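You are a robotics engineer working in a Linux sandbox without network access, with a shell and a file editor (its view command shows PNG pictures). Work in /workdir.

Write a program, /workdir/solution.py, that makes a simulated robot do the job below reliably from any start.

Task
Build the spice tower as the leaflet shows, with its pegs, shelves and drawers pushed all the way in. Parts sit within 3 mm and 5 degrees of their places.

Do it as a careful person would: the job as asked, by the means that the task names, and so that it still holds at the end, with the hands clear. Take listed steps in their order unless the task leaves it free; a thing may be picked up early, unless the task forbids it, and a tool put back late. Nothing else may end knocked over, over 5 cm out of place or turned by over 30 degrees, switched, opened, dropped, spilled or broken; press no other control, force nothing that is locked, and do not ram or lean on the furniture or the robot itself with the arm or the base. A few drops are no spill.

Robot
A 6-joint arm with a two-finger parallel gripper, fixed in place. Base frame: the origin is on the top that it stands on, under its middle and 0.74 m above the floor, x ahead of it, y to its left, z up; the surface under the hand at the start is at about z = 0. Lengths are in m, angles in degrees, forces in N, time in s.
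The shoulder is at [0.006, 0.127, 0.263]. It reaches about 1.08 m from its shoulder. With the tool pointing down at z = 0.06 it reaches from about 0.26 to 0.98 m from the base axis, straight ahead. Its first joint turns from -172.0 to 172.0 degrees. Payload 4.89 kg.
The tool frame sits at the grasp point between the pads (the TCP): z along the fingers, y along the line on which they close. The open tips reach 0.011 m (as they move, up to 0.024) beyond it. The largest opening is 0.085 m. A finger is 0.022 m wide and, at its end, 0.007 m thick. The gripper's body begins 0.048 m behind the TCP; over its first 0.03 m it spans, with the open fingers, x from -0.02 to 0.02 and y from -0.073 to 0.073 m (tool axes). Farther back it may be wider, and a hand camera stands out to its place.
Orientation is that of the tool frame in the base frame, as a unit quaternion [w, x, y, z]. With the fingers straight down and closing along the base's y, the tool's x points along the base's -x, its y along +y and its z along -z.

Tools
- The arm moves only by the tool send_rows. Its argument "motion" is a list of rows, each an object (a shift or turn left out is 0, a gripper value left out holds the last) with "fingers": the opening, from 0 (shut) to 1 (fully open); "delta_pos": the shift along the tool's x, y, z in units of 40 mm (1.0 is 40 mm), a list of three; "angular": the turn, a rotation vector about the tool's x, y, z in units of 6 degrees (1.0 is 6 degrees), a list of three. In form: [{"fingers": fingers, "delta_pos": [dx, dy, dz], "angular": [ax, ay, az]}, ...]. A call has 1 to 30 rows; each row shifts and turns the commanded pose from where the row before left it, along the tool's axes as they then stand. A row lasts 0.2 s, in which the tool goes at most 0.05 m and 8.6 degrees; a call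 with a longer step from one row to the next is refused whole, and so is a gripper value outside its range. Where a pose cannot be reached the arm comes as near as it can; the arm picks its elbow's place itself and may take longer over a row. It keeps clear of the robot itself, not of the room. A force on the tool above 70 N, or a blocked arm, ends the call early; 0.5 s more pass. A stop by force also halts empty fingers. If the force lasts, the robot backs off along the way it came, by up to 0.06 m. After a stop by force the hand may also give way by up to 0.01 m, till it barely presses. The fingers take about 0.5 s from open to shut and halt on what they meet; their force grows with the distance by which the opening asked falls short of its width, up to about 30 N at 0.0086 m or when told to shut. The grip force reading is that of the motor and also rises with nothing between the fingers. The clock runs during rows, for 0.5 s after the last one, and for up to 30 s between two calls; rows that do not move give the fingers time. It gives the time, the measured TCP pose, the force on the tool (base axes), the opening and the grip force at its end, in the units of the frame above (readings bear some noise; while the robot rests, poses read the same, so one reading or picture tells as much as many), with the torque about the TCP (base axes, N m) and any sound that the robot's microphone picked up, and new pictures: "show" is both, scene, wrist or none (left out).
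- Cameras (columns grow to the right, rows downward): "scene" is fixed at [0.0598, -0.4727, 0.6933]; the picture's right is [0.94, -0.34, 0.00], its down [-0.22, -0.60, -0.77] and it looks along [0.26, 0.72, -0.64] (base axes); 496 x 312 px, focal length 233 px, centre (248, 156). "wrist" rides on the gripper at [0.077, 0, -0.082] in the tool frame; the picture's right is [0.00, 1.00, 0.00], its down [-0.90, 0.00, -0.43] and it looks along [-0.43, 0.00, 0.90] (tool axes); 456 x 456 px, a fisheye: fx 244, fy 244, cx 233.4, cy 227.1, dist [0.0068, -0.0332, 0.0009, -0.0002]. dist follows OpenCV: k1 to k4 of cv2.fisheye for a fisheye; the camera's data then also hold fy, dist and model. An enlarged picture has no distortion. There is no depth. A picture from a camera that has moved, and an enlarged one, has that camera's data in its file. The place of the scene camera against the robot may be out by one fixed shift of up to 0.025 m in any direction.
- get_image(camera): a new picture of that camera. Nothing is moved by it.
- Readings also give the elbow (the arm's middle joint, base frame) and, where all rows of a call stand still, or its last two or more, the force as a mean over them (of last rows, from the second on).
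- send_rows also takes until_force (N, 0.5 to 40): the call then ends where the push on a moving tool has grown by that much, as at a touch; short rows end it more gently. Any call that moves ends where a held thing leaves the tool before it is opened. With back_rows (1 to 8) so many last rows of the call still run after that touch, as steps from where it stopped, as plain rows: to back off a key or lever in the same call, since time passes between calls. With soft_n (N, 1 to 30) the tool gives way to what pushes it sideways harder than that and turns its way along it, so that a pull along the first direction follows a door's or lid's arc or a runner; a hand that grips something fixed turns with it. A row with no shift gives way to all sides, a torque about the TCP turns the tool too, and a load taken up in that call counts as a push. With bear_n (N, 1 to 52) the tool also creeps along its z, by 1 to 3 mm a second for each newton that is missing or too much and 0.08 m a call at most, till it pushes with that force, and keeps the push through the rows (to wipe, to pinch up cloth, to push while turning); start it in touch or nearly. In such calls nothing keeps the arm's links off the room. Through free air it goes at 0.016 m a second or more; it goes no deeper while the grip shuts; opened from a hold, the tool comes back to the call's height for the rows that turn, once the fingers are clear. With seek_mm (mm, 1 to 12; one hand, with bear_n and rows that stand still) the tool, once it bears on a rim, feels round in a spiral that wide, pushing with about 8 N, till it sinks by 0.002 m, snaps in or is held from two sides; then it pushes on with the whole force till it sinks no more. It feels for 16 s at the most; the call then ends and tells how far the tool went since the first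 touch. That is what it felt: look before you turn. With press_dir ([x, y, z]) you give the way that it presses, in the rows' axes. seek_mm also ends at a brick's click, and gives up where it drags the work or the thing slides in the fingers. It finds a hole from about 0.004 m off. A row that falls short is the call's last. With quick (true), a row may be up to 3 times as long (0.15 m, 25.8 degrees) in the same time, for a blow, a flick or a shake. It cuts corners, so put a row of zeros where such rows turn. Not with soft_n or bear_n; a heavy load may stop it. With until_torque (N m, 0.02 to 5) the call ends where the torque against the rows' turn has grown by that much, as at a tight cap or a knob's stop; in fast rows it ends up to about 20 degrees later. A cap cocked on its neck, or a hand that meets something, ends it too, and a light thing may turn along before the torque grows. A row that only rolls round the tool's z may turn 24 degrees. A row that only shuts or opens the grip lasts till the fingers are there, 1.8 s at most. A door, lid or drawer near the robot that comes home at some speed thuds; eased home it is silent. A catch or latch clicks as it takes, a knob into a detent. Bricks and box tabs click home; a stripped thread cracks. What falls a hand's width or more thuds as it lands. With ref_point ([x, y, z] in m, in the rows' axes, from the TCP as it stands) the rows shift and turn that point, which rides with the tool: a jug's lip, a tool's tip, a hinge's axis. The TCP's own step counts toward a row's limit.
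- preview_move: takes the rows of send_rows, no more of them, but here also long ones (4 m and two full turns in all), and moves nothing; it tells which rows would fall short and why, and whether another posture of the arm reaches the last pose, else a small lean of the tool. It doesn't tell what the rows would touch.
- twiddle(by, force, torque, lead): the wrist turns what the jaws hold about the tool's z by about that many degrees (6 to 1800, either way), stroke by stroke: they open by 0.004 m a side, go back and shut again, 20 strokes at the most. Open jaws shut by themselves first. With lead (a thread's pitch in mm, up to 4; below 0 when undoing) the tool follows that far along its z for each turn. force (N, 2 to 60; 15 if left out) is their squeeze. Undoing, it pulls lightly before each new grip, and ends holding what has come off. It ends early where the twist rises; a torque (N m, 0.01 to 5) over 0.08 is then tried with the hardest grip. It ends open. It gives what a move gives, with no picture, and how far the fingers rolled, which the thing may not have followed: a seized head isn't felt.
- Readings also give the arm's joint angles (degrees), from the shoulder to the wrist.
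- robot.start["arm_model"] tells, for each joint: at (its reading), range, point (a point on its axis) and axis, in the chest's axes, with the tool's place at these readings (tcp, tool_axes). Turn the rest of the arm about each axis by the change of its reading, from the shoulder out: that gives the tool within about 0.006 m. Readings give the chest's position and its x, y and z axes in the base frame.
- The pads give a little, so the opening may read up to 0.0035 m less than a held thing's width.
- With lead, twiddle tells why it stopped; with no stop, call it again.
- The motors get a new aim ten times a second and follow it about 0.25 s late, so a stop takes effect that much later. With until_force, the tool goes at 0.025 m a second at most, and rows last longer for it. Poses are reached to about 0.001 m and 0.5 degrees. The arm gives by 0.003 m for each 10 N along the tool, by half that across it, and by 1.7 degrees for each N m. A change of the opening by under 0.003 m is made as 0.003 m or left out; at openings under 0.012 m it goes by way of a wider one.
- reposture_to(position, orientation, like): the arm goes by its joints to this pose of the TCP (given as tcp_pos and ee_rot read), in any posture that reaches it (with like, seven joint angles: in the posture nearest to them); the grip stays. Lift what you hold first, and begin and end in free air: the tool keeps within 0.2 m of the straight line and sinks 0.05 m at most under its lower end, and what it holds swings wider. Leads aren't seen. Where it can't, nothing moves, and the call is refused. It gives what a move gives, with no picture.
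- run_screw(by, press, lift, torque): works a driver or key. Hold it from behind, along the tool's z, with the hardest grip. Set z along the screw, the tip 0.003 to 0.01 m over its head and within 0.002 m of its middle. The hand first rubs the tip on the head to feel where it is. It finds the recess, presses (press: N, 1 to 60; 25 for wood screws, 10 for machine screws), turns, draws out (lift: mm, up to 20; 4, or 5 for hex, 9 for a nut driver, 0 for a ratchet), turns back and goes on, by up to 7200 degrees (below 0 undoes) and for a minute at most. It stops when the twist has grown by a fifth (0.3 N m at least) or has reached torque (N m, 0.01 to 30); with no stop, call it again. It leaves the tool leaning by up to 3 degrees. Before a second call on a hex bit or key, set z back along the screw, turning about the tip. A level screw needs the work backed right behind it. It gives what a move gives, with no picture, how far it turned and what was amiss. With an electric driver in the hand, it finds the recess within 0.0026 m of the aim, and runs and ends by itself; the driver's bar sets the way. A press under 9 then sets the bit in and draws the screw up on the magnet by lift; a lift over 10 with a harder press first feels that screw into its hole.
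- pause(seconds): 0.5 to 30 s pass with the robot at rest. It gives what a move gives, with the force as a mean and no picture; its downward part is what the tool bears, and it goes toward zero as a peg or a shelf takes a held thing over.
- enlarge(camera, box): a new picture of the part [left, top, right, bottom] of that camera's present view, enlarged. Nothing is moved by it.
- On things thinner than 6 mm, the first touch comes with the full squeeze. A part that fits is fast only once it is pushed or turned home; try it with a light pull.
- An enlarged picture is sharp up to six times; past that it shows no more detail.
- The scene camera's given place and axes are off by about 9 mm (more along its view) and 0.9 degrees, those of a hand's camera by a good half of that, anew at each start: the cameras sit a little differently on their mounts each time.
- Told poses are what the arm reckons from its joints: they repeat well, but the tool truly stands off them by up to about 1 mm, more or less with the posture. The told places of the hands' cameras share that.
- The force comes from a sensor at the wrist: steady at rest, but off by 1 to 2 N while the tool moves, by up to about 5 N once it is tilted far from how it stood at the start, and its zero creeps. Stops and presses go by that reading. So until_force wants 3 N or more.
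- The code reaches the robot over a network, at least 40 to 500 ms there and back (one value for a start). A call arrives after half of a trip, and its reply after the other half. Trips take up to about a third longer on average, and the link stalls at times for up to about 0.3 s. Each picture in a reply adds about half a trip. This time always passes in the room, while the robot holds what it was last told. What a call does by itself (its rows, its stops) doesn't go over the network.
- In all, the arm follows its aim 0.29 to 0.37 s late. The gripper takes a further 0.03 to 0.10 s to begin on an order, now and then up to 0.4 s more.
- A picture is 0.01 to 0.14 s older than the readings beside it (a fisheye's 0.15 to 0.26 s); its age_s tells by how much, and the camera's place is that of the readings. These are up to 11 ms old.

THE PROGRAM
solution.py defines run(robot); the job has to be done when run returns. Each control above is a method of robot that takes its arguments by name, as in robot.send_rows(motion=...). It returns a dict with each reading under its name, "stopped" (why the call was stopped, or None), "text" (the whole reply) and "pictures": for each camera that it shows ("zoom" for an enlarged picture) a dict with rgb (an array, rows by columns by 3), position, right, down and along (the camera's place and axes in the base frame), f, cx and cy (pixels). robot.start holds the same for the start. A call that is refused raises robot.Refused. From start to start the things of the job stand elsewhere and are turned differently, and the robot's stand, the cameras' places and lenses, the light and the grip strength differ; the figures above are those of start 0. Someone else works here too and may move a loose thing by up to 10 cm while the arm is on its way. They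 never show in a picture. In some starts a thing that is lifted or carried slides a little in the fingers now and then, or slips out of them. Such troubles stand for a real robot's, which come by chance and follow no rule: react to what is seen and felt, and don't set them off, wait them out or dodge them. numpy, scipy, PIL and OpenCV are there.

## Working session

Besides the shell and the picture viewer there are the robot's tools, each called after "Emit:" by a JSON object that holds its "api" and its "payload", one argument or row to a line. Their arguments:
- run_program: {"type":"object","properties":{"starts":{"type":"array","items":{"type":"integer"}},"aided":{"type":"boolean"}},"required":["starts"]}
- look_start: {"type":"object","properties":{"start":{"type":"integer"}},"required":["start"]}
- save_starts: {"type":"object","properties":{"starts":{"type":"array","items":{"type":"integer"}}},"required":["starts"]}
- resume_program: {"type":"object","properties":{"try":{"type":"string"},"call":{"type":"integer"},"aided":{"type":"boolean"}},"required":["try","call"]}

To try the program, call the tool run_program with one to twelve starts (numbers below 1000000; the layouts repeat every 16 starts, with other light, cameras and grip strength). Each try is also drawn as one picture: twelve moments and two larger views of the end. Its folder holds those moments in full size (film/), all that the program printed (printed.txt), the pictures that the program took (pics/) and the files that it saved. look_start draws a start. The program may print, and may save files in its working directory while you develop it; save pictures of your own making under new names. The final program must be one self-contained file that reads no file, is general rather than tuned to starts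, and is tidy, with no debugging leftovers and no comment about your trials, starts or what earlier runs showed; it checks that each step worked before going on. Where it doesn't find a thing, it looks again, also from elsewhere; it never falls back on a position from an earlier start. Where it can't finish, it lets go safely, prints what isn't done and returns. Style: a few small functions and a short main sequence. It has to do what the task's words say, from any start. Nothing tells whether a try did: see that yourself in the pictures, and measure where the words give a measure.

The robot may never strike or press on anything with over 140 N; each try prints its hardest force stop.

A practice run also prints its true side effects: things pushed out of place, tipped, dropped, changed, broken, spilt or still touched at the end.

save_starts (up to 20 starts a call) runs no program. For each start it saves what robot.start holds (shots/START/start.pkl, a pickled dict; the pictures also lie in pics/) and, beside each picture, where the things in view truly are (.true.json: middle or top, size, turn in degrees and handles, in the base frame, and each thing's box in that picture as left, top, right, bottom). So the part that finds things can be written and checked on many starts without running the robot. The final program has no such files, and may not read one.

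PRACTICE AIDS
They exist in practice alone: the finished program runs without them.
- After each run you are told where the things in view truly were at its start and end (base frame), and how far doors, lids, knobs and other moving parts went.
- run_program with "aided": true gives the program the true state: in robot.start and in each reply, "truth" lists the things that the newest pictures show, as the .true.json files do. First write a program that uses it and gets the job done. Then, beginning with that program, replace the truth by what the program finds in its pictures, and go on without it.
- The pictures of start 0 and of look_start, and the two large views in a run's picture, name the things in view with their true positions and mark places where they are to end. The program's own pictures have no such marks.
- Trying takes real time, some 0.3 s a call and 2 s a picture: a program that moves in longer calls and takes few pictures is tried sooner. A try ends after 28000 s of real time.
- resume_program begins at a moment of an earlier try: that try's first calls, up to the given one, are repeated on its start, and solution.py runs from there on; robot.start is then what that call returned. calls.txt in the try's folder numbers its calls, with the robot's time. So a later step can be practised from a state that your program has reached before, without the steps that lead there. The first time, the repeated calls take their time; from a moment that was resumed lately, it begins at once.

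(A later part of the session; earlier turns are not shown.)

```bash
cd /workdir && cat src/a_geometry.py src/b_hand.py src/c_parts.py
```

```text
"""Builds the spice tower: base, sides, top, pegs, shelves and drawers, in the leaflet's order.

Lengths are in mm and angles in degrees; a pose is a 4 x 4 matrix. Every thing is a union of
convex pieces. That one model serves to find it in the pictures, to measure it on the table and
in the hand, and to keep the arm clear of it.
"""
import itertools
from contextlib import suppress
from copy import copy
from dataclasses import dataclass, field, replace
from functools import lru_cache

import cv2
import numpy as np
from numpy.linalg import inv, norm
from scipy.optimize import least_squares
from scipy.spatial import ConvexHull
from scipy.spatial.transform import Rotation


class Setback(Exception):
    """A step did not work out and has to be looked at again. The graver it is, the sooner the step is given up."""

    def __init__(self, text, gravity=1):
        super().__init__(text)
        self.gravity = gravity


# ---------------------------------------------------------------- geometry

def shift(x=0.0, y=0.0, z=0.0):
    pose = np.eye(4)
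    pose[:3, 3] = x, y, z
    return pose


def step(change):
    """The pose that a shift and a rotation vector, six numbers, stand for."""
    pose = shift(*change[:3])
    pose[:3, :3] = cv2.Rodrigues(np.radians(np.array(change[3:], float)))[0]
    return pose


def turn(x=0.0, y=0.0, z=0.0):
    return step([0, 0, 0, x, y, z])


def between(start, end):
    """The six numbers that lead from one pose to another, in the axes of the first."""
    change = inv(start) @ end
    return np.r_[change[:3, 3], Rotation.from_matrix(change[:3, :3]).as_rotvec(degrees=True)]


def apply(pose, points):
    return np.asarray(points, float) @ pose[:3, :3].T + pose[:3, 3]


def unit(vectors):
    return vectors / (norm(vectors, axis=-1, keepdims=True) + 1e-12)


def outside(values, low, high):
    """How far the values lie beyond these bounds."""
    return values - np.minimum(np.maximum(values, low), high)


def heading(pose):
    return np.degrees(np.arctan2(pose[1, 0] - pose[0, 1], pose[0, 0] + pose[1, 1]))


def tilt(pose):
    return np.degrees(np.arccos(min(pose[2, 2], 1)))


def swung(pose, point, rotation):
    """The pose turned about the point by a rotation vector."""
    return shift(*point) @ turn(*rotation) @ shift(*-point) @ pose


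def levelled(pose):
    """The pose set flat on the table."""
    return shift(*pose[:2, 3]) @ turn(z=heading(pose))


def box(*spans):
    """Corners of a box. A span is a half width or a tuple of coordinates."""
    spans = [span if isinstance(span, tuple) else (-span, span) for span in spans]
    return np.array(list(itertools.product(*spans)), float)


def drum(*rings, sides=12):
    """Corners of a body of revolution about z, given as (radius, height) rings."""
    angles = np.arange(sides) * 2 * np.pi / sides
    return np.vstack([np.c_[r * np.cos(angles), r * np.sin(angles), np.full(sides, z)] for r, z in rings])


def hull(*corners):
    return np.vstack(corners)


def pair(*pieces):
    """The pieces together with their copies mirrored in x."""
    return [piece * [side, 1, 1] for piece in pieces for side in (1, -1)]


class Shape:
    """A union of convex pieces, with points and their directions along its true edges."""

    def __init__(self, pieces, spacing):
        hulls = [ConvexHull(piece) for piece in pieces]
        self.pieces, self.bounds = pieces, [(piece.min(0)[:, None], piece.max(0)[:, None]) for piece in pieces]
        self.planes = [np.unique(h.equations.round(6), axis=0) for h in hulls]
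        self.corners = np.vstack(pieces)
        self.low, self.high = self.corners.min(0), self.corners.max(0)
        self.middle, self.radius = (self.low + self.high) / 2, norm(self.high - self.low) / 2
        points, ways = [], []
        for piece, h in zip(pieces, hulls):
            for face, corner in itertools.product(range(len(h.simplices)), range(3)):
                other = h.neighbors[face, corner]
                if other > face and h.equations[face, :3] @ h.equations[other, :3] < 0.9999:
                    a, b = piece[np.delete(h.simplices[face], corner)]
                    count = max(1, round(norm(b - a) / spacing))
                    points += [a + (b - a) * (k + 0.5) / count for k in range(count)]
                    ways += [unit(b - a)] * count
        points, ways = np.array(points), np.array(ways)
        across = unit(np.cross(ways, [0.27, 0.53, 0.8]))
        ring = [points + 0.1 * (np.cos(a) * across + np.sin(a) * np.cross(ways, across))
                for a in np.arange(24) * np.pi / 12 + 0.01]
        filled = (self.distance(np.vstack(ring)) < 1e-4).reshape(24, -1).mean(0)
        true_edge = (abs(filled - 0.5) > 0.06) & (filled < 0.95)
        self.points, self.ways = points[true_edge], ways[true_edge]

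    def distance(self, points):
        """How far the points are outside, at least; negative inside."""
        nearest, columns = np.inf, np.ascontiguousarray(points.T)
        for (low, high), planes in zip(self.bounds, self.planes):
            by_planes = (planes[:, :3] @ columns + planes[:, 3:]).max(0)
            by_box = norm(outside(columns, low, high), axis=0)
            nearest = np.minimum(nearest, np.where(by_box > 0, np.maximum(by_planes, by_box), by_planes))
        return nearest

    def foot(self, pose):
        return apply(pose, self.corners)[:, 2].min()

    def set_on(self, pose, height):
        """The pose moved up or down till its lowest point is at the height."""
        return shift(z=height - self.foot(pose)) @ pose

    def hides(self, points, eye, grow):
        """Which of the points the shape, grown by a margin, hides from the eye."""
        def cuts(planes, some):
            slope = planes[:, :3] @ (eye - points[some]).T + 1e-9
            share = (grow - planes[:, :3] @ points[some].T - planes[:, 3:]) / slope
            return np.where(slope < 0, share, 0).max(0, initial=0) < np.where(slope > 0, share, 1).min(0, initial=1)

        hidden = cuts(np.c_[np.vstack([np.eye(3), -np.eye(3)]), np.r_[-self.high, self.low]], slice(None))
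        if hidden.any():
            hidden[hidden] = np.any([cuts(planes, hidden) for planes in self.planes], axis=0)
        return hidden


# ---------------------------------------------------------------- the robot's build

DOWN = turn(y=180)
LENS = shift(77, 0, -82) @ turn(y=-25.5)
SHOULDER = np.array([60.0, 0.0, 263.0])
UPPER_ARM, FOREARM, WRIST_OFFSET, WRIST_LINK, TOOL_LENGTH = 425, 392, 134, 100, 242
JOINT_RANGES = np.array([[-165, 165], [-45, 105], [14, 155], [-60, 265], [20, 160], [-172, 172]])
LEEWAY = 7    # how far a joint may pass the range that is planned with


def fingertips(width):
    """How far the tips reach beyond the TCP at this opening."""
    return 11 + 0.922 * (np.sqrt(57 ** 2 - (width / 2 - 5) ** 2) - 42.9)


@lru_cache(maxsize=None)
def hand_shape(width, with_camera=True):
    tip, pad = fingertips(width), width / 2
    knuckle = (55 + width * 0.085, -63 - width * 0.28)
    finger = [box((pad, pad + 7), 11, (tip - 37.5, tip)),
              hull(box((pad + 7, pad + 13), 7.5, (tip - 6,)), box((pad + 7, pad + 14), 7.5, (tip - 38,))),
              hull(box((pad + 2, pad + 14), 7.5, (tip - 38,)), box((pad + 2, pad + 32), 7.5, (tip - 57, tip - 46))),
              hull(box((pad + 2, pad + 13), 19.5, (tip - 50, tip - 39)), box((7, 19), 19.5, (-83, -71))),
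              hull(box((pad + 19, pad + 32), 13.5, (tip - 57, tip - 46)),
                   box((knuckle[0] - 8, knuckle[0] + 8), 13.5, (knuckle[1] - 8, knuckle[1] + 8)))]
    body = [hull(box(20, 14, (-52,)), box(20, 38, (-80, -62))), drum((38, -72), (38, -145)), box((-60, -36), 24, (-175, -105))]
    camera = [hull(box((36,), 8, (-140, -120)), box((76,), 8, (-112, -96))), apply(LENS, box(16, 16, (-32, -5)))]
    return Shape([piece[:, [1, 0, 2]] for piece in pair(*finger)] + body + camera * with_camera, 6)


def pad_shape(width):
    """The faces that the bright plates behind the pads' rubber turn to the camera."""
    tip = fingertips(width)
    face = box((width / 2 + 1.3, width / 2 + 6.5), (11.1, 11.3), (tip - 37, tip - 2.9))
    return Shape([piece[:, [1, 0, 2]] for piece in pair(face)], 1)


def joints_for(pose, slack=0):
    """The joint angles that put the TCP at the pose, or None if they are out of range by more than the slack."""
    along = pose[:3, 2]
    wrist = pose[:3, 3] - TOOL_LENGTH * along - SHOULDER
    if norm(wrist[:2]) < WRIST_OFFSET + 40 - slack:
        return None
    pan = np.arctan2(wrist[1], wrist[0]) - np.arcsin(WRIST_OFFSET / norm(wrist[:2]))
    outward, sideways = np.array([np.cos(pan), np.sin(pan), 0]), np.array([-np.sin(pan), np.cos(pan), 0])
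    link = unit(np.cross(along, sideways))
    far, high = (wrist - WRIST_LINK * link) @ outward, wrist[2] - WRIST_LINK * link[2]
    cosine = (far ** 2 + high ** 2 - UPPER_ARM ** 2 - FOREARM ** 2) / (2 * UPPER_ARM * FOREARM)
    elbow = np.arccos(np.clip(cosine, -1, 1))
    lift = np.arctan2(far, high) - np.arctan2(FOREARM * np.sin(elbow), UPPER_ARM + FOREARM * np.cos(elbow))
    joints = np.degrees([pan, lift, elbow, lift + elbow - np.arctan2(-link[2], link @ outward),
                         np.arccos(np.clip(along @ sideways, -1, 1)),
                         np.arctan2(pose[:3, 0] @ np.cross(link, along), -pose[:3, 0] @ link)])
    return joints if abs(outside(joints, *JOINT_RANGES.T)).max() <= slack else None


def arm_frames(joints):
    """The frames of upper arm, forearm, wrist and tool at these joint angles."""
    upper = shift(*SHOULDER) @ turn(z=joints[0]) @ turn(y=joints[1])
    fore = upper @ shift(z=UPPER_ARM) @ turn(y=joints[2])
    wrist = fore @ shift(z=FOREARM) @ turn(y=-joints[3])
    tool = wrist @ shift(WRIST_LINK, WRIST_OFFSET) @ turn(x=90 - joints[4]) @ DOWN @ shift(z=TOOL_LENGTH)
    return upper, fore, wrist, tool @ turn(z=joints[5])


ARM_RODS = [(0, (0, 90, 0), (0, 160, 0), 93), (0, (0, 138, 0), (0, 138, 400), 72),    # frame, ends, radius to keep free
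            (1, (0, 50, 0), (0, 160, 0), 93), (1, (0, 15, 0), (0, 15, 110), 70), (1, (0, 7, 0), (0, 7, 390), 62),
            (2, (0, -13, 0), (0, 27, 0), 69), (2, (0, 27, 0), (0, 127, 0), 62), (2, (-10, 134, 0), (110, 134, 0), 62),
            (3, (0, 0, -262), (0, 0, -160), 59)]
ARM_BALLS = [(frame, np.linspace(start, end, 2 + int(norm(np.subtract(end, start)) / 30)), radius)
             for frame, start, end, radius in ARM_RODS]


# ---------------------------------------------------------------- the kit

@dataclass(eq=False)
class Grip:
    pose: np.ndarray         # the tool in the part's frame
    width: float
    opening: float
    final: bool = False      # the part can be fitted with it; the others only serve to lay it anew
    swivels: bool = False    # the part has to hang upright from it, or it turns between the pads


@dataclass(eq=False)
class Kind:
    shape: Shape
    paint: dict                                 # points on and around it, by their tint
    lies: tuple = (shift(),)                    # the turns by which it may lie
    grips: list = field(default_factory=list)   # the best first
    entry: tuple = (0, 0, 0)                    # its way from the mouth of its seat to its place
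    lift: float = 0                             # how much higher than its place it is carried in
    pushed: float = 0                           # how much of that way may be left to a push
    pushes: list = field(default_factory=list)  # grips that only touch it, to push it home
    drops: tuple = ((0, 0, 0),)                 # the heights, and tilts about the tool's x and y, to let it go at
    floors: tuple = (0, 8)                      # the heights of what it may lie on
    distinct: float = 0.16                      # the support from which it counts as seen in the hand
    steady: int = 4                             # in so many of its lies it may be laid down


@dataclass(eq=False)
class Thing:
    name: str
    kind: Kind
    pose: np.ndarray
    lost: bool = False                         # it is no longer at this pose
    misses: int = 0                            # how often in a row it has been searched for in vain
    tries: list = field(default_factory=list)  # the grips that were tried on it, each with where it lay

    @property
    def middle(self):
        return apply(self.pose, self.kind.shape.middle)


def grips(spot, width, bite, leans, flips=(0,), play=10, final=True, swivels=False):
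    """Grips that close along the y of spot, which lies bite deep between the pads.

    Unleaned, the tool comes down the z of spot; unflipped, its camera is towards -x.
    """
    return [Grip(spot @ turn(y=lean) @ turn(z=flip) @ DOWN @ shift(z=bite - fingertips(width)),
                 width, width + play, final, swivels) for lean in leans for flip in flips]


def pushes(spot, width, postures):
    """Ways to push along the x of spot with the leading corners of the fingertips, by lean and flip."""
    return [Grip(spot @ turn(y=lean) @ turn(z=flip) @ DOWN @ shift(-11 if flip else 11, 0, -fingertips(width)), width, width)
            for lean, flip in postures]


def plate(x, y, z, slot):
    """A plate with the two slots for the sides."""
    return [box(x, (-y, -slot), z), box(x, (slot, y), z), box(26.9, slot, z), *pair(box((39.1, x), slot, z))]


ALONG_X = turn(z=90)
BOTH = (0, 180)
FROM_THE_FRONT = ((-38, 0), (-50, 0), (-62, 180))

BASE = Kind(Shape(plate(61.8, 57.8, (0.4, 25.5), 25.5), 3),
            {'brown': box((-51, -15, 15, 51), (-46, -15, 15, 46), (25.5,))},
            grips=grips(shift(z=26) @ ALONG_X, 54, 6, [0], BOTH, play=5))

SIDE = Kind(Shape([box((-6, 2), 43, (0, 164)), *[box((2, 6), 43, z) for z in ((0, 49), (58, 107), (116, 164))],
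                   hull(box(6, 25, (-14.5, 0)), box(4, 23, (-17,))),
                   box(6, 16, (164, 173.6)), box(6, (5.4, 16), (173.6, 184)), box(6, (-16, -5.4), (173.6, 184)),
                   hull(box(6, 16, (184, 195)), box(4, 12, (200,)))], 3),
            {'brown': hull(box((-2,), 43, (10, 35, 70, 95, 130, 155)), box(6, 25, (25, 82, 140)))},
            tuple(turn(x=90) @ turn(z=roll) for roll in (0, 180, 90, -90, 30, -30, 150, -150, 60, -60, 120, -120)),
            [grip for lean in (-45, -55, -35, -65, -75) for edge in BOTH
             for grip in grips(turn(z=edge) @ shift(0, -24, 144) @ ALONG_X, 12, 17.5, [lean])]
            + grips(shift(z=186) @ ALONG_X, 12, 9, (45, -45, 60, -60, 30, -30, 75, -75), BOTH, play=8)
            + [grip for x, z, lean in ((3.8, 175, 45), (5.5, 172, 30), (1.5, 177, 60)) for face in BOTH
               for grip in grips(turn(z=face) @ shift(x, 0, z), 32, 0, [lean], BOTH, 14, swivels=True)]
            + [grip for z, width, lean in ((180, 32, 90), (180, 32, 75), (180, 32, 105), (-12, 50, 100)) for face in BOTH
               for grip in grips(turn(z=face) @ shift(11 * abs(np.cos(np.radians(lean))) - 4, 0, z),
                                 width, 0, [lean], BOTH, 14, False)],
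            entry=(0, 0, -17), floors=(0, 8, 24), distinct=0.2)

TOP = Kind(Shape(plate(58, 52, (0, 9.3), 16.6) + [drum((6, 9.3), (6, 22)), drum((6, 21), (11, 24), (11, 34), (7, 38))], 3),
           {'brown': box((-48, -20, 20, 48), (-42, -25, 25, 42), (0, 9.3))}, (shift(), turn(x=148), turn(y=151)),
           [grip for lean in (0, -15, 15) for yaw in (0, 15, -15)
            for grip in grips(shift(z=29) @ turn(z=yaw), 22, 13, [lean], BOTH, play=20)]
           + [grip for yaw in range(0, 360, 45) for grip in grips(shift(z=29) @ turn(z=yaw), 22, 10, [-30], BOTH, 20, False)]
           + [grip for yaw, edge in ((0, 58), (90, 52), (180, 58), (270, 52))
              for grip in grips(turn(z=yaw) @ shift(edge, 0, 4.6) @ turn(y=90) @ ALONG_X,
                                9.3, 14, (0, 25, -25), BOTH, 20, False)],
           entry=(0, 0, -36), drops=((0, 0, 0), (0, 28, 0), (0, -28, 0)))

ALL_LEANS = range(-180, 180, 15)
PEG = Kind(Shape([box((-18.4, -4.3), 6.8, (0.5, 17.6)), hull(box((-4.3, 12), 5, (0, 9)), box((19,), 3.3, (2, 7)))], 1.5),
           {'black': hull(box((-15, -8), 3, (0.5, 17.6)), box((0, 5, 10), 2, (0, 9)), box((-15, -8), 6.8, (4, 13)),
                          box((0, 5, 10), 5, (4.5,)), box((19,), 1, (4.5,)))},
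           (shift(), turn(x=90), turn(x=-90), turn(y=-90), turn(x=180), turn(y=24) @ turn(x=180)),
           [grip for x, z, bite, lean in ((-17, 9, 6, 0), (-17, 11, 4, -15), (-15, 11, 3, -30), (-14, 12, 3, -45))
            for grip in grips(shift(x, 0, z), 14, bite, [lean], BOTH, play=12)]
           + grips(shift(0, 0, 4.5) @ ALONG_X, 38, 2, range(-180, 180, 90), BOTH, play=10, final=False)
           + grips(shift(0, 0, 4.5) @ ALONG_X, 38, -0.5, [lean for lean in ALL_LEANS if lean % 90], BOTH, play=10, final=False)
           + [grip for bite in (1, -3.5) for roll, width in ((0, 14), (90, 18))
              for grip in grips(shift(-11.5, 0, 9) @ turn(x=roll), width, bite, ALL_LEANS, BOTH, play=10, final=False)],
           entry=(23, 0, 0), lift=0.5, pushed=17, pushes=pushes(shift(-19, 0, 5.5), 0, itertools.product((-10, -25, 0), BOTH)),
           drops=tuple(itertools.product((0, 3.5, 7), (0,), (0, 15, -15))), distinct=0.06)

SHELF = Kind(Shape([box(33.8, (-45.8, -38), 3.8), hull(box(30.5, (-38, 42), 3.8), box(28.7, (46,), 2))], 3),
             {'pale': box((-22, 0, 22), (-28, 0, 20, 38), 3.8), 'brown': box((-27, -9, 9, 27), (-42,), 3.8)}, (shift(),),
             grips(shift(0, -39, 0) @ ALONG_X, 68, 7, [-30, -20], play=12)
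             + grips(shift(0, -37, 2) @ ALONG_X, 68, 1, [-22], play=12)
             + [grip for bite in (2.5, -0.5) for y, width in ((-10, 61.4), (12, 61.4), (-36, 68), (32, 61.4))
                for grip in grips(shift(0, y, 0) @ ALONG_X, width, bite, (0, 20, -20, 40, -40), BOTH, play=10, final=False)],
             entry=(0, 84, 0), lift=0.5, pushed=42, pushes=pushes(shift(y=-46) @ ALONG_X, 26, FROM_THE_FRONT),
             floors=(0, 8, 20), distinct=0.13)

KNOB = shift(z=16) @ turn(x=-90)
DRAWER = Kind(Shape([box(33.6, (-36.5, -28.8), (0.3, 47.5)), *pair(box((22.9, 26.1), (-28.8, 48.5), (0.3, 44.4))),
                     box(22.9, (-28.8, 48.5), (0.3, 4.5)), hull(box(26.1, (48.5,), (0.3, 44.4)), box(24, (53.8,), (2, 42.2))),
                     apply(KNOB, drum((4, -47.3), (4, -36.5))), apply(KNOB, drum((8, -52.7), (8, -47.3)))], 3),
              {}, (shift(), turn(x=-90), turn(y=90), turn(y=-90), turn(y=180)),
              grips(shift(0, -34, 34) @ ALONG_X, 68, 12, [-35, -25], play=8)
              + grips(shift(0, -33, 34) @ ALONG_X, 68, 12, [0, -15, 15, 30], BOTH, play=8, final=False)
              + grips(shift(0, -33, 41), 8, 10, [0, -20, 20, -35, 35, -47, 47], BOTH, play=14, final=False)
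              + grips(shift(0, 30, 32) @ ALONG_X, 53, 12, [0, 20, 35, -20], BOTH, play=12, final=False)
              + [grip for x, y, width in ((0, 42, 53), (24.5, 24, 3.3), (-24.5, 24, 3.3), (24.5, -2, 3.3), (-24.5, -2, 3.3))
                 for grip in grips(shift(x, y, 37) @ ALONG_X, width, 6, [38, -38], BOTH, play=12, final=False)]
              + [grip for roll, reach, width in ((0, 10, 68), (90, 20, 47.5), (-90, 20, 47.5), (180, 10, 68))
                 for grip in grips(shift(0, -33, 24) @ turn(y=roll) @ shift(z=reach) @ ALONG_X, width, 8,
                                   [-45, -30, -60, 0, -90], BOTH, play=12, final=False)]
              + [grip for roll, width in ((0, 53), (90, 44.4), (-90, 44.4), (180, 53))
                 for grip in grips(shift(0, 41, 22) @ turn(y=roll) @ ALONG_X, width, 6,
                                   [45, 62, 90], BOTH, play=12, final=False)],
              entry=(0, 83, 0), lift=1.5, pushed=36, pushes=pushes(shift(0, -37, 18) @ ALONG_X, 26, FROM_THE_FRONT), steady=5)

FRONT = hull(box((-28, -14, 0, 14, 28), (-33,), (0.3, 47.5)), box((-26, -16, 16, 26), (-36.5,), (8, 20)),
             box(33.6, (-33,), (8, 24, 40)))
DRAWERS = {colour: replace(DRAWER, paint={colour: FRONT}) for colour in ('green', 'yellow', 'blue')}

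SHEET = shift(0, -96, 2) @ turn(x=-30)
LEAFLET = Kind(Shape([apply(SHEET, box(210, (0, 3), (0, 302))), box(204, (-92, 95), (0, 2)),
                      *pair(hull(box((120, 122), (-90, 86), (2,)), box((120, 122), (22,), (200,))))], 10),
               {'white': apply(SHEET, hull(box(203, (0,), (8, 100, 200, 294)), box((-120, -40, 40, 120), (0,), (6, 296)))),
                'pale': hull(box((-200, -100, 0, 100, 200), (-112,), (0,)), box(228, (-90,), (0,)),
                             apply(SHEET, box(225, (0,), (100, 200)))),
                'brown': apply(SHEET, hull(box((130, 178), (0,), (42, 98)), box((-150,), (0,), (195,))))},
               grips=grips(SHEET @ shift(0, 1.5, 290), 3, 15, [0, -20, 20], BOTH, play=34), floors=(0,))

SLAB = box(125, 122.5, (0, 8))
GROUND = Shape([box(123, 120.5, (-40, 8))], 20)    # a board with the table under it
RACKS = {'panel board': Shape([box(x, (y - 15, y + 15), (8, 24)) for x in ((-72, -54), (34, 52)) for y in (40, 92)], 8),
         'drawer board': Shape(pair(box((35, 75), (54, 63), (8, 20)), box((35, 75), (90, 100), (8, 20))), 8)}
BOARDS = {name: Kind(Shape([SLAB, *rack.pieces], 8), {}) for name, rack in RACKS.items()}
PACKED_BOARDS = {
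    'panel board': Kind(Shape([SLAB] + [box((-91, 73), (y - 6, y + 6), (8, 94)) for y in (40, 92)], 8),
                        {'white': hull(box(117, (-110, -80, -50, -20, 10, 66, 115), (8,)),
                                       box((-80, -40, 0, 40, 80), (-115, 0, 115), (8,))),
                         'brown': box((-80, -50, -20, 10, 40, 65), (40, 92), (94,))}, floors=(0,)),
    'drawer board': Kind(Shape([SLAB, *pair(box((24, 86), (27, 119), (20, 28)))]
                               + [piece + (x, -63, 8) for piece in DRAWER.shape.pieces[:5] for x in (-89, -1)], 8),
                         {'white': hull(box(105, (20, 50, 80, 110), (8,)), box((0,), (30, 60, 90, 115), (8,)),
                                        box((50, 80, 115), (-115, -60, 0), (8,))),
                          'pale': box((-72, -38, 38, 72), (50, 80, 108), (28,))},
                         floors=(0,))}

ON_BOARD = {    # the parts that come on each board, and the spots of those that are held by its rack or tray
    'panel board': (('top', None), ('side', (-9, 40, 51)), ('side', (-9, 92, 51)), ('peg', None), ('peg', None)),
    'drawer board': (('shelf', (-55, 73, 24)), ('shelf', (55, 73, 24)),
                     ('blue drawer', (-89, -63, 32)), ('green drawer', (-1, -63, 32)), ('yellow drawer', None))}

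FORECOURT = Shape([box(60, (-215, -58), (0, 70))], 10)    # the room before the base through which the lowest drawer goes in

STAND = Kind(Shape([box((-135, 155), (-220, 155), (0, 100)), box((-135, -65), (-210, -140), (100, 1200))], 100), {})

PLAN = [('side', SIDE, shift(-33, 0, 26)), ('side', SIDE, shift(33, 0, 26) @ turn(z=180)),
        ('top', TOP, shift(z=190)),
        ('peg', PEG, shift(-35, 0, 200)), ('peg', PEG, shift(35, 0, 200) @ turn(z=180)),
        ('shelf', SHELF, shift(0, -5, 79)), ('shelf', SHELF, shift(0, -5, 137)),
        *[(f'{colour} drawer', DRAWERS[colour], shift(0, -14, z)) for colour, z in zip(DRAWERS, (26, 83, 141))]]


@lru_cache(maxsize=None)
def assembly(count):
    """The base with so many parts of the plan in their places, as one kind of thing."""
    parts = [(BASE, shift())] + [(kind, place) for _, kind, place in PLAN[:count]]
    return Kind(Shape([apply(place, piece) for kind, place in parts for piece in kind.shape.pieces], 3),
                {'brown': np.vstack([apply(place, kind.paint['brown']) for kind, place in parts[:4]])}, floors=(0,))


class Tower:
    """The base, and the parts that are in it with their poses against it."""

    def __init__(self, base):
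        self.base, self.parts = base, {}
        self.done = 0    # so many steps of the plan have been seen to be done

    def stand_at(self, pose):
        self.base.pose = pose
        for thing, place in self.parts.items():
            thing.pose = pose @ place

    def add(self, thing):
        self.parts[thing] = inv(self.base.pose) @ thing.pose
```

```bash
cd /workdir && cat src/e_vision.py
```

```text
# ---------------------------------------------------------------- seeing

BINS = 12    # edge directions that are told apart
RANDOM = np.random.default_rng(0)
TINTS = {    # middles and half widths of lightness, warmth and redness, all from the logs of the colours
    'white': ((5.35, 0.09, -0.03), (0.65, 0.11, 0.06)), 'pale': ((5.1, 0.37, -0.085), (0.7, 0.13, 0.06)),
    'brown': ((4.7, 0.53, 0.01), (0.8, 0.24, 0.075)), 'black': ((4.1, 0.22, 0.03), (0.75, 0.18, 0.12)),
    'blue': ((5.0, -0.2, -0.05), (0.9, 0.25, 0.09)), 'green': ((5.0, 0.1, -0.42), (0.9, 0.2, 0.23)),
    'yellow': ((5.1, 0.6, -0.4), (1.0, 0.24, 0.22))}
LIGHTS = [(0.62, -0.09), (1, -0.1), (1, -0.01), (1, 0.08)]    # share and cast of the warmth: glaring, cool, plain, warm
HUES = np.float32([[1 / 3, 1, 1], [1 / 3, 0, -2], [1 / 3, -1, 1]])    # turns tones into lightness, warmth and redness
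MOUNT_SIGMAS = np.array([4, 4, 9, 0.5, 0.5, 0.5])       # how far the camera may sit off, in its own axes
SWIVEL_SIGMAS = np.array([0.4, 0.3, 0.4, 0.5, 0.5, 0.5])  # what is left of that about the TCP once the pads are seen
ARM_SIGMAS = np.array([0.7, 0.7, 0.7, 0.12, 0.12, 0.12])


def toned(colours):
    return np.log(np.float32(colours) + 30)


def colour_of(hue):
    return np.exp(hue @ inv(HUES)) - 30


def tinted(tones, tint, gains):
    """How well the tones go with the tint under each of the lights, from -1 to 1. They may be cut off at white."""
    middle, widths = np.float32(TINTS[tint])
    fits = []
    for share, cast in LIGHTS:
        own = toned(gains * colour_of(middle * (1, share, 1) + (0.4 * (1 - share), cast, 0.2 * cast)))
        cut_off = (own + (tones - own).max(-1, keepdims=True) - toned(255)).clip(0)
        fits.append(3.5 - 3 * norm((tones + cut_off - own) @ HUES / widths, axis=-1))
    return np.clip(fits, -1, 1)


def edge_strengths(tones):
    """For each direction of the normal, how sharp a straight edge runs through each pixel (0 to 1)."""
    gx, gy = (cv2.Sobel(tones, -1, *order, scale=1 / 8) for order in ((1, 0), (0, 1)))
    v, u = np.mgrid[-4:5, -4:5]
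    maps = []
    for angle in np.arange(BINS) * np.pi / BINS:
        c, s = float(np.cos(angle)), float(np.sin(angle))
        line = np.exp(-2 * (u * c + v * s) ** 2 - (v * c - u * s) ** 2 / 10)
        slope = cv2.filter2D(gx * c + gy * s, -1, line / line.sum())
        slope = np.sqrt(cv2.transform(slope * slope, np.ones((1, 3))))
        maps.append((slope - cv2.GaussianBlur(slope, (0, 0), 3)).clip(0))
    maps = np.array(maps)
    maps = (maps - 0.6 * np.roll(maps, BINS // 2, 0) - 0.3 * maps.max(0)).clip(0)
    return maps / (maps + 0.012)


def votes(strengths, slack):
    """How much more of an edge there is within the slack of each pixel than all around."""
    disc = cv2.getStructuringElement(cv2.MORPH_ELLIPSE, (2 * slack + 1,) * 2)
    spread = (cv2.blur(cv2.dilate(strength, disc), (slack | 1,) * 2) for strength in strengths)
    return np.array([image - cv2.blur(image, (8 * slack + 9,) * 2) for image in spread])


def direction_bins(ways):
    return np.round(np.arctan2(ways[..., 0], -ways[..., 1]) * BINS / np.pi).astype(int) % BINS


def sample(image, pixels):
    pixels = (pixels - 0.5).astype(np.float32)
    return cv2.remap(image, pixels[..., 0], pixels[..., 1], cv2.INTER_LINEAR, borderMode=cv2.BORDER_REPLICATE)


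@dataclass
class Camera:
    lens: np.ndarray             # its pose in the tool frame
    sigmas: np.ndarray           # how far it may still be off in one picture
    gains: tuple = (1, 1, 1)     # how much brighter than usual its red, green and blue are


class Picture:
    """A picture of the wrist camera, with the pose and opening of the hand that took it."""

    def __init__(self, data, camera, tool, width):
        self.focal, self.centre, self.dist = data['f'], np.array([data['cx'], data['cy']]), data.get('dist')
        self.camera, self.tool, self.width = camera, tool, width
        self.hand = [(hand_shape(round(width), False), tool)]
        self.tones = cv2.GaussianBlur(toned(data['rgb']), (0, 0), 0.7)
        self.cache = {}

    @property
    def pose(self):
        return self.tool @ self.camera.lens

    @property
    def eye(self):
        return self.pose[:3, 3]

    def votes(self, slack):
        if slack not in self.cache:
            self.cache[slack] = votes(self.votes(0), slack) if slack else edge_strengths(self.tones)
        return self.cache[slack]

    def colours(self, points):
        return sample(self.tones, self.pixels(points)[None])[0]

    def pixels(self, points):
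        local = apply(inv(self.pose), points)
        if self.dist is None:
            return self.centre + self.focal * local[..., :2] / local[..., 2:].clip(1)
        angle = np.arctan2(norm(local[..., :2], axis=-1, keepdims=True), local[..., 2:]).clip(max=1.5)
        return self.centre + self.focal * unit(local[..., :2]) * angle * np.polyval([*self.dist[::-1], 1], angle ** 2)

    def shows(self, points, others=()):
        """Which points are in the frame and not behind the hand or the other (shape, pose) pairs."""
        pixels = self.pixels(points)
        seen = ((pixels > 4) & (pixels < np.subtract(self.tones.shape[1::-1], 4))).all(1)
        if self.dist is not None:
            seen &= norm(pixels - self.centre, axis=1) < self.focal
        for shape, pose in (*self.hand, *others):
            seen[seen] = ~shape.hides(apply(inv(pose), points[seen]), apply(inv(pose), self.eye), 0.5)
        return seen

    def shows_of(self, shape, pose, points, others=()):
        """Which of these points of a shape, given in its own axes, can be seen."""
        seen = self.shows(apply(pose, points), others)
        seen[seen] = ~shape.hides(points[seen], apply(inv(pose), self.eye), -0.1)
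        return seen


class Outline:
    """The edges of a shape that a picture should show, and how they move with its pose."""

    def __init__(self, shape, pose, picture, others):
        seen = picture.shows_of(shape, pose, shape.points, others)
        points = shape.points[seen]
        self.picture, self.pixels = picture, picture.pixels(apply(pose, points))
        self.rates = np.stack([(picture.pixels(apply(pose @ step(change), points)) - self.pixels) * 100
                               for change in np.eye(6) / 100], axis=-1)
        ways = np.einsum('nij,nj->ni', self.rates[..., :3], shape.ways[seen])
        self.scale = picture.focal / norm(apply(pose, shape.middle) - picture.eye)
        self.weights = (norm(ways, axis=1) / self.scale).clip(max=1)
        self.normals, self.bins = unit(ways)[:, ::-1] * [-1, 1], direction_bins(ways)
        self.across = np.einsum('ni,nij->nj', self.normals, self.rates)
        self.crosswise = self.weights * ((self.bins - np.bincount(self.bins, self.weights, BINS).argmax() + 1) % BINS > 2)
        self.shares = self.weights / (self.weights.sum() + 3) + self.crosswise / (self.crosswise.sum() + 3)

    def votes(self, changes, slack, some=slice(None)):
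        """The picture's votes for some of the edge points after each of the pose changes."""
        maps = self.picture.votes(slack)
        pixels = np.float32(self.pixels[some, :, None]) + np.float32(self.rates[some]) @ np.float32(changes).T
        u, v = (pixels[:, k].astype(np.int32).clip(0, maps.shape[2 - k] - 1) for k in (0, 1))
        return maps.take((np.int32(self.bins[some, None]) * maps.shape[1] + v) * maps.shape[2] + u)

    def offsets(self, reach):
        """How far from each edge point the picture has an edge, and how trusty that is."""
        steps = np.arange(-reach - 2, reach + 3)
        line = self.pixels[:, None] + steps[:, None] * self.normals[:, None]
        along = self.normals[:, None, ::-1] * [1, -1]
        profile = np.mean([sample(self.picture.tones, line + side * along) for side in (-2, 0, 2)], axis=0)
        slope = norm(profile[:, 2:] - profile[:, :-2], axis=-1) / 2
        before, here, after = slope[:, :-2], slope[:, 1:-1], slope[:, 2:]
        merit = (here >= np.maximum(before, after)) * here / (here + 0.08) * np.exp(-(steps[2:-2] / reach) ** 2)
        best = np.arange(len(merit)), merit.argmax(1)
        fine = (before - after)[best] / (2 * (before - 2 * here + after)[best].clip(max=-1e-6))
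        sharp = (merit[best] > 0) * here[best] ** 2 / (here[best] ** 2 + 0.04 ** 2)
        return steps[2:-2][best[1]] + fine.clip(-0.5, 0.5), sharp * self.weights / (1 + self.scale) ** 2


def doubt_about(frame, *sigmas):
    """The covariance of a pose that is unsure by the six sigmas along and about a frame's axes."""
    ways = np.kron(np.eye(2), frame[:3, :3])
    ways[:3, 3:] = np.radians(np.cross(frame[:3, 3], frame[:3, :3].T).T)
    return ways @ np.diag(np.square(sigmas)) @ ways.T


@dataclass
class Match:
    pose: np.ndarray
    doubt: np.ndarray    # the covariance of a change of the pose, in its own axes
    support: float = 0   # how well the pictures bear out its edges, the crosswise ones too; about 0 to 0.6
    overall: float = 0   # the same without regard to the crosswise ones
    seen: float = 0      # the share of all its edges that was in view


def best_guess(outlines, doubt):
    """The likeliest change of pose, by trying many at random around the best ones so far."""
    pool, spread, weight = np.zeros((1, 6)), doubt, inv(doubt)
    some = slice(None, None, 1 + sum(len(outline.pixels) for outline in outlines) // 300)
    for _ in range(4):
        changes = np.vstack([pool, pool[RANDOM.integers(len(pool), size=1500)]
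                             + RANDOM.multivariate_normal(np.zeros(6), spread, 1500, method='eigh')])
        merits = 0
        for outline in outlines:
            scatter = np.sqrt(np.einsum('ni,ij,nj->n', outline.across, spread, outline.across).mean())
            merits += outline.shares[some] @ outline.votes(changes, 2 ** int(np.log2(scatter / 2.5).clip(0, 3)), some)
        merits /= sum(outline.shares[some].sum() for outline in outlines)
        pool = changes[np.argsort(0.004 * ((changes @ weight) * changes).sum(1) - merits)[:40]]
        spread = spread * 0.2
    return pool[0]


def fit(shape, guess, doubt, pictures, others=()):
    """Fits the shape's edges to the pictures, starting from a guess with that covariance."""
    change, known = np.zeros(6), inv(doubt)
    for reach in (0, 4, 3, 2):
        outlines = [Outline(shape, guess @ step(change), picture, others) for picture in pictures]
        outlines = [outline for outline in outlines if len(outline.pixels) >= 12]
        if not outlines:
            return Match(guess, doubt)
        if not reach:
            change = best_guess(outlines, doubt)
            continue
        (offsets, trust), move = np.hstack([outline.offsets(reach) for outline in outlines]), np.zeros(6)
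        across = np.vstack([outline.across for outline in outlines])
        for _ in range(4):
            weights = trust / (1 + (3 * (offsets - across @ move) / reach) ** 2)
            known = inv(doubt) + across.T * weights @ across
            move = np.linalg.solve(known, across.T @ (weights * offsets) - inv(doubt) @ change)
        change = change + move
    found = np.hstack([outline.votes([move], 1 + (outline.scale > 2.5))[:, 0] for outline in outlines])
    weights = np.hstack([(outline.weights, outline.crosswise) for outline in outlines])
    supports = weights @ found / (weights.sum(1) + 3)
    return Match(guess @ step(change), inv(known), supports.min(), supports[0], len(found) / len(shape.points) / len(pictures))


def fit_plainest(shape, guess, doubts, pictures, others=()):
    """Fits with each of the ever wider covariances; a wider one has to fit clearly better to win."""
    matches = [fit(shape, guess, doubt, pictures, others) for doubt in doubts]
    return matches[np.argmax([match.support - 0.03 * np.sqrt(rank) for rank, match in enumerate(matches)])]


def paint_support(kind, pose, pictures, others=()):
    """How well the colours go with the thing at this pose, from -1 to 1."""
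    means = []
    for tint, points in kind.paint.items():
        seen = np.hstack([picture.shows_of(kind.shape, pose, points, others) for picture in pictures])
        tones = np.vstack([picture.colours(apply(pose, points)) for picture in pictures])
        means.append(tinted(tones, tint, pictures[0].camera.gains) @ seen / (seen.sum() + 0.5))
    return np.min(means, axis=0).max()


def overhead(pictures, corner, cells, cell, height, tints, others):
    """Edge votes, and the fit of each tint, on a level grid, as means over the pictures that show a cell."""
    v, u = np.mgrid[:cells, :cells]
    points = np.dstack([corner[0] + u * cell, corner[1] + v * cell, np.full(u.shape, height)])
    total, count, coarse = 0, 0, points[2::5, 2::5]
    for picture in pictures:
        shown = cv2.resize(np.float32(picture.shows(coarse.reshape(-1, 3), others).reshape(coarse.shape[:2])), u.shape)
        blur = 0.4 * cell * picture.focal / norm(points[cells // 2, cells // 2] - picture.eye)
        tones = sample(cv2.GaussianBlur(picture.tones, (0, 0), blur), picture.pixels(points))
        total += shown * np.vstack([votes(edge_strengths(tones), 1),
                                    *[tinted(tones, tint, picture.camera.gains) for tint in tints]])
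        count += shown
    return np.split(np.int16(200 * total / count.clip(1)), BINS + len(LIGHTS) * np.arange(len(tints)))


def off_the_table(pictures, corner, cells, cell):
    """Which cells of a level grid are neither pale nor white, nor amid such ground."""
    v, u = np.mgrid[-80:cells * cell + 80:5, -80:cells * cell + 80:5]
    points = np.c_[corner[0] + u.ravel(), corner[1] + v.ravel(), np.zeros(u.size)]
    light = False
    for picture, tint in itertools.product(pictures, ('pale', 'white')):
        tones = sample(picture.tones, picture.pixels(points).reshape(*u.shape, 2))
        light |= picture.shows(points).reshape(u.shape) & (tinted(tones, tint, picture.camera.gains).max(0) > 0)
    table = cv2.morphologyEx(cv2.medianBlur(np.uint8(light), 5), cv2.MORPH_CLOSE,
                             cv2.getStructuringElement(cv2.MORPH_ELLIPSE, (31, 31)))
    return cv2.resize(table[16:-16, 16:-16], (cells, cells)) == 0


def scan(kind, lie, pictures, centre, reach, others):
    """The poses near the centre at which a thing, lying so, best explains what is seen from above, the best first."""
    shape, up = kind.shape, lie[2, :3]
    cell = min(shape.radius / 20, 2.5 if shape.radius < 150 else 6)
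    cells, rim, corner = int(2 * reach / cell), int(1.15 * shape.radius / cell) + 2, np.array(centre[:2]) - reach

    def uppermost(points):
        return ~shape.hides(points + 0.5 * up, 1e5 * up, 0.1)

    edges = np.flatnonzero((abs(shape.ways @ up) < 0.6) & uppermost(shape.points))
    edges = edges[::1 + len(edges) // 120]
    groups = [apply(lie, shape.points[edges])] + [apply(lie, points[uppermost(points)]) for points in kind.paint.values()]
    top = groups[0][:, 2].max()

    @lru_cache(maxsize=None)
    def maps(level):
        return overhead(pictures, corner - rim * cell, cells + 2 * rim, cell, top - 3 * cell * level, kind.paint, others)

    def mean(group, yaw, layers):
        total = 0
        offsets = apply(turn(z=yaw), groups[group]) / cell * (1, 1, -1 / 3) + (rim, rim, top / cell / 3)
        for (u, v, level), layer in zip(offsets.round().astype(int).tolist(), layers):
            total += maps(level)[group][layer, v:v + cells, u:u + cells]
        return total / np.float32(200 * len(groups[group]))

    scores = np.zeros((72, cells, cells), np.float32)
    for k in range(72):
        paints = [mean(group, 5 * k, itertools.repeat(slice(None))) for group in range(1, len(groups))]
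        scores[k] = mean(0, 5 * k, direction_bins(shape.ways[edges] @ (turn(z=5 * k) @ lie)[:3, :3].T))
        scores[k] += 0.4 * np.min(paints, axis=0).max(0).clip(max=0.7)
    scores[:, off_the_table(pictures, corner, cells, cell)] = -1
    for _ in range(16):
        k, v, u = np.unravel_index(scores.argmax(), scores.shape)
        yield shift(*corner + cell * np.array([u, v])) @ turn(z=5 * k) @ lie
        scores[np.arange(k - 5, k + 6) % 72, max(v - 8, 0):v + 9, max(u - 8, 0):u + 9] = -1


def scan_askew(shape, pictures, centre, reach):
    """The likeliest poses near the centre for a thing that is propped up anyhow, or lies on another."""
    steps = tuple(np.linspace(-reach, reach, 21))
    moves, guesses = box(steps, steps, (-8, 8)), []
    for k, rotation in enumerate(Rotation.random(2500, RANDOM)):
        lie = turn(*rotation.as_rotvec(degrees=True)) if k % 8 else turn(z=k)
        pose = shift(*centre[:2]) @ lying(shape, lie, 8 if k % 8 else 52)
        outlines = [Outline(shape, pose, picture, ()) for picture in pictures]
        changes = np.c_[moves @ pose[:3, :3], 0 * moves]
        merits = sum(outline.shares[::2] @ outline.votes(changes, 4, slice(None, None, 2)) for outline in outlines)
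        guesses.append((merits.max(), shift(*moves[merits.argmax()]) @ pose))
    return [pose for _, pose in sorted(guesses, key=lambda guess: -guess[0])[:60]]


def lying(shape, lie, height):
    """The pose of a shape that is turned so and rests at that height, its middle over the origin."""
    return shape.set_on(shift(*-apply(lie, shape.middle)) @ lie, height)


def settled(kind, pose):
    """The pose laid level if it is too little tilted for the thing to be propped up on anything."""
    lean = min((pose @ inv(lie) for lie in kind.lies), key=tilt)
    if np.radians(tilt(lean)) * kind.shape.radius > 2:
        return pose
    return swung(pose, apply(pose, kind.shape.middle), unit(np.cross(lean[:3, 2], (0, 0, 1))) * tilt(lean))


def scenery(things):
    """The (shape, pose) pairs of those things that may stand in the way of a look."""
    return [(thing.kind.shape, thing.pose) for thing in things if thing.name not in BOARDS]


def doubt_at_rest(shape, pose, *sigmas):
    """The covariance of a pose that is unsure along and about the base frame's axes through the shape's middle."""
    return doubt_about(inv(pose) @ shift(*apply(pose, shape.middle)), *sigmas)


def apart(shape, matches):
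    """Of the sorted ratings and poses, those that are the best at their place."""
    middles = np.array([apply(match[1], shape.middle) for match in matches])
    return [match for k, match in enumerate(matches) if (norm(middles[:k] - middles[k], axis=1) > 25).all()]


def recognise(kind, pictures, centre, reach, things, askew=False):
    """Ratings and poses, the best first, of what looks like this kind and is none of the known things."""
    shape, small = kind.shape, kind.shape.radius < 150
    others = scenery(things)
    tall = [other for other in others if other[0].radius > 150]
    rivals = others if small else [(thing.kind.shape, thing.pose) for thing in things]

    def rated(guess, odds, sigmas):
        match = fit(shape, guess, doubt_at_rest(shape, guess, *sigmas), pictures, others)
        return match.support + 0.25 * min(paint_support(kind, match.pose, pictures, others), 0.3) + odds, match.pose, odds

    def best(matches):
        boards = [(GROUND, thing.pose) for thing in things if thing.name in BOARDS]
        matches = [(rating - 0.15 * (small and any(collide(shape, pose, *other) for other in others)), pose, odds)
                   for rating, pose, odds in matches
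                   if not (small and (shape.foot(pose) < -4 or any(collide(shape, pose, *board) for board in boards)))]
        return sorted(matches, key=lambda match: -match[0])

    level = [rated(guess, 0, (6, 6, 8, 10, 10, 10)) for guess in (scan_askew(shape, pictures, centre, reach) if askew else [])
             if all(norm(apply(guess, shape.middle) - thing.middle) > 25 for thing in things if thing.kind.grips)]
    for rank, lie in enumerate(kind.lies):
        fresh = (pose for pose in scan(kind, lying(shape, lie, np.mean(kind.floors)), pictures, centre, reach, tall)
                 if not any(encloses(*rival, apply(pose, shape.middle)) for rival in rivals))
        level += [rated(guess, -0.005 * rank, (3, 3, 5, 0.5, 0.5, 3) if small else (6, 6, 1, 0.2, 0.2, 3))
                  for guess in itertools.islice(fresh, 2 + 5 // (1 + rank))]
    matches = sorted(level, key=lambda match: -match[0])
    for _, pose, odds in matches[:4] + level[:2] + apart(shape, matches)[1:reach // 40] if small else []:
        floor = min(kind.floors, key=lambda height: abs(height - shape.foot(pose)))
        matches += [rated(shape.set_on(pose, floor - 0.4), odds + 0.02, (1, 1, 0.3, 0.5, 0.5, 1)),
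                    rated(pose, odds - 0.03, (4, 4, 4, 6, 6, 4)), rated(pose, odds - 0.04, (4, 4, 4, 15, 15, 6))]
    for rating, pose, odds in best(matches)[:3] + apart(shape, best(matches))[1:reach // 60] if small else []:
        matches += [rated(pose, min(odds, -0.04), (4, 4, 6, 5, 5, 3))] if rating < 0.45 else []
    return [match[:2] for match in best(matches)]


def collide(shape, pose, other, place):
    """Whether two shapes, each at its pose, reach well into each other."""
    return norm(apply(pose, shape.middle) - apply(place, other.middle)) < shape.radius + other.radius and min(
        other.distance(apply(inv(place) @ pose, shape.points)).min(),
        shape.distance(apply(inv(pose) @ place, other.points)).min()) < -4.5


def encloses(shape, pose, point):
    local = apply(inv(pose), point)
    return ((local > shape.low - 2) & (local < shape.high + 2)).all()


def calibrate_on_table(camera, pictures):
    """Finds the camera's colour gains from the table, which is the commonest pale thing in the pictures."""
    points = box(tuple(range(100, 900, 15)), tuple(range(-900, 500, 15)), (0,))
    seen = np.vstack([picture.colours(points[picture.shows(points)]) for picture in pictures]) @ HUES
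    hue = usual = np.array(TINTS['pale'][0])
    for spread in np.linspace(1, 0.5, 8):
        hue = np.average(seen, 0, np.exp(-norm((seen - hue) / (0.4, 0.16, 0.1) / spread, axis=1) ** 2))
    camera.gains = colour_of(hue) / colour_of(usual)


def calibrate_on_pads(camera, pictures):
    """Finds where the camera sits from the finger pads in its pictures."""
    for picture, share in zip(map(copy, pictures), (1, 0.4, 0.2)):
        picture.hand = []
        match = fit(pad_shape(picture.width), picture.tool, doubt_about(camera.lens, *share * MOUNT_SIGMAS), [picture])
        camera.lens = inv(match.pose) @ picture.tool @ camera.lens


def calibrate_on_base(camera, pictures, base):
    """Finds how the camera is turned from pictures of the base. Gives the base's pose and the worst misfit."""
    start, base_sigmas = camera.lens, np.array([6, 6, 1, 0.1, 0.1, 3])
    for share in (1, 0.5, 0.25):
        views, flat = [], levelled(base)
        for picture in pictures:
            doubt = doubt_about(inv(flat) @ picture.tool, *ARM_SIGMAS + share * SWIVEL_SIGMAS) \
                + np.diag((share * base_sigmas) ** 2)
            match = fit(BASE.shape, flat, doubt, [picture])
            weight = np.linalg.cholesky(inv(match.doubt + doubt_about(inv(flat) @ picture.tool, *0.6 * ARM_SIGMAS))).T
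            views.append((picture.tool, inv(picture.tool @ camera.lens) @ match.pose, weight))

        def misfits(x):
            return np.concatenate([weight @ between(tool @ step(x[:6]) @ start @ seen, flat @ step(x[6:]))
                                   for tool, seen, weight in views] + [x / np.r_[SWIVEL_SIGMAS, base_sigmas]])

        result = least_squares(misfits, np.zeros(12), loss='soft_l1')
        camera.lens, base = step(result.x[:6]) @ start, flat @ step(result.x[6:])
    camera.sigmas = ARM_SIGMAS
    return base, abs(result.fun).max()
```

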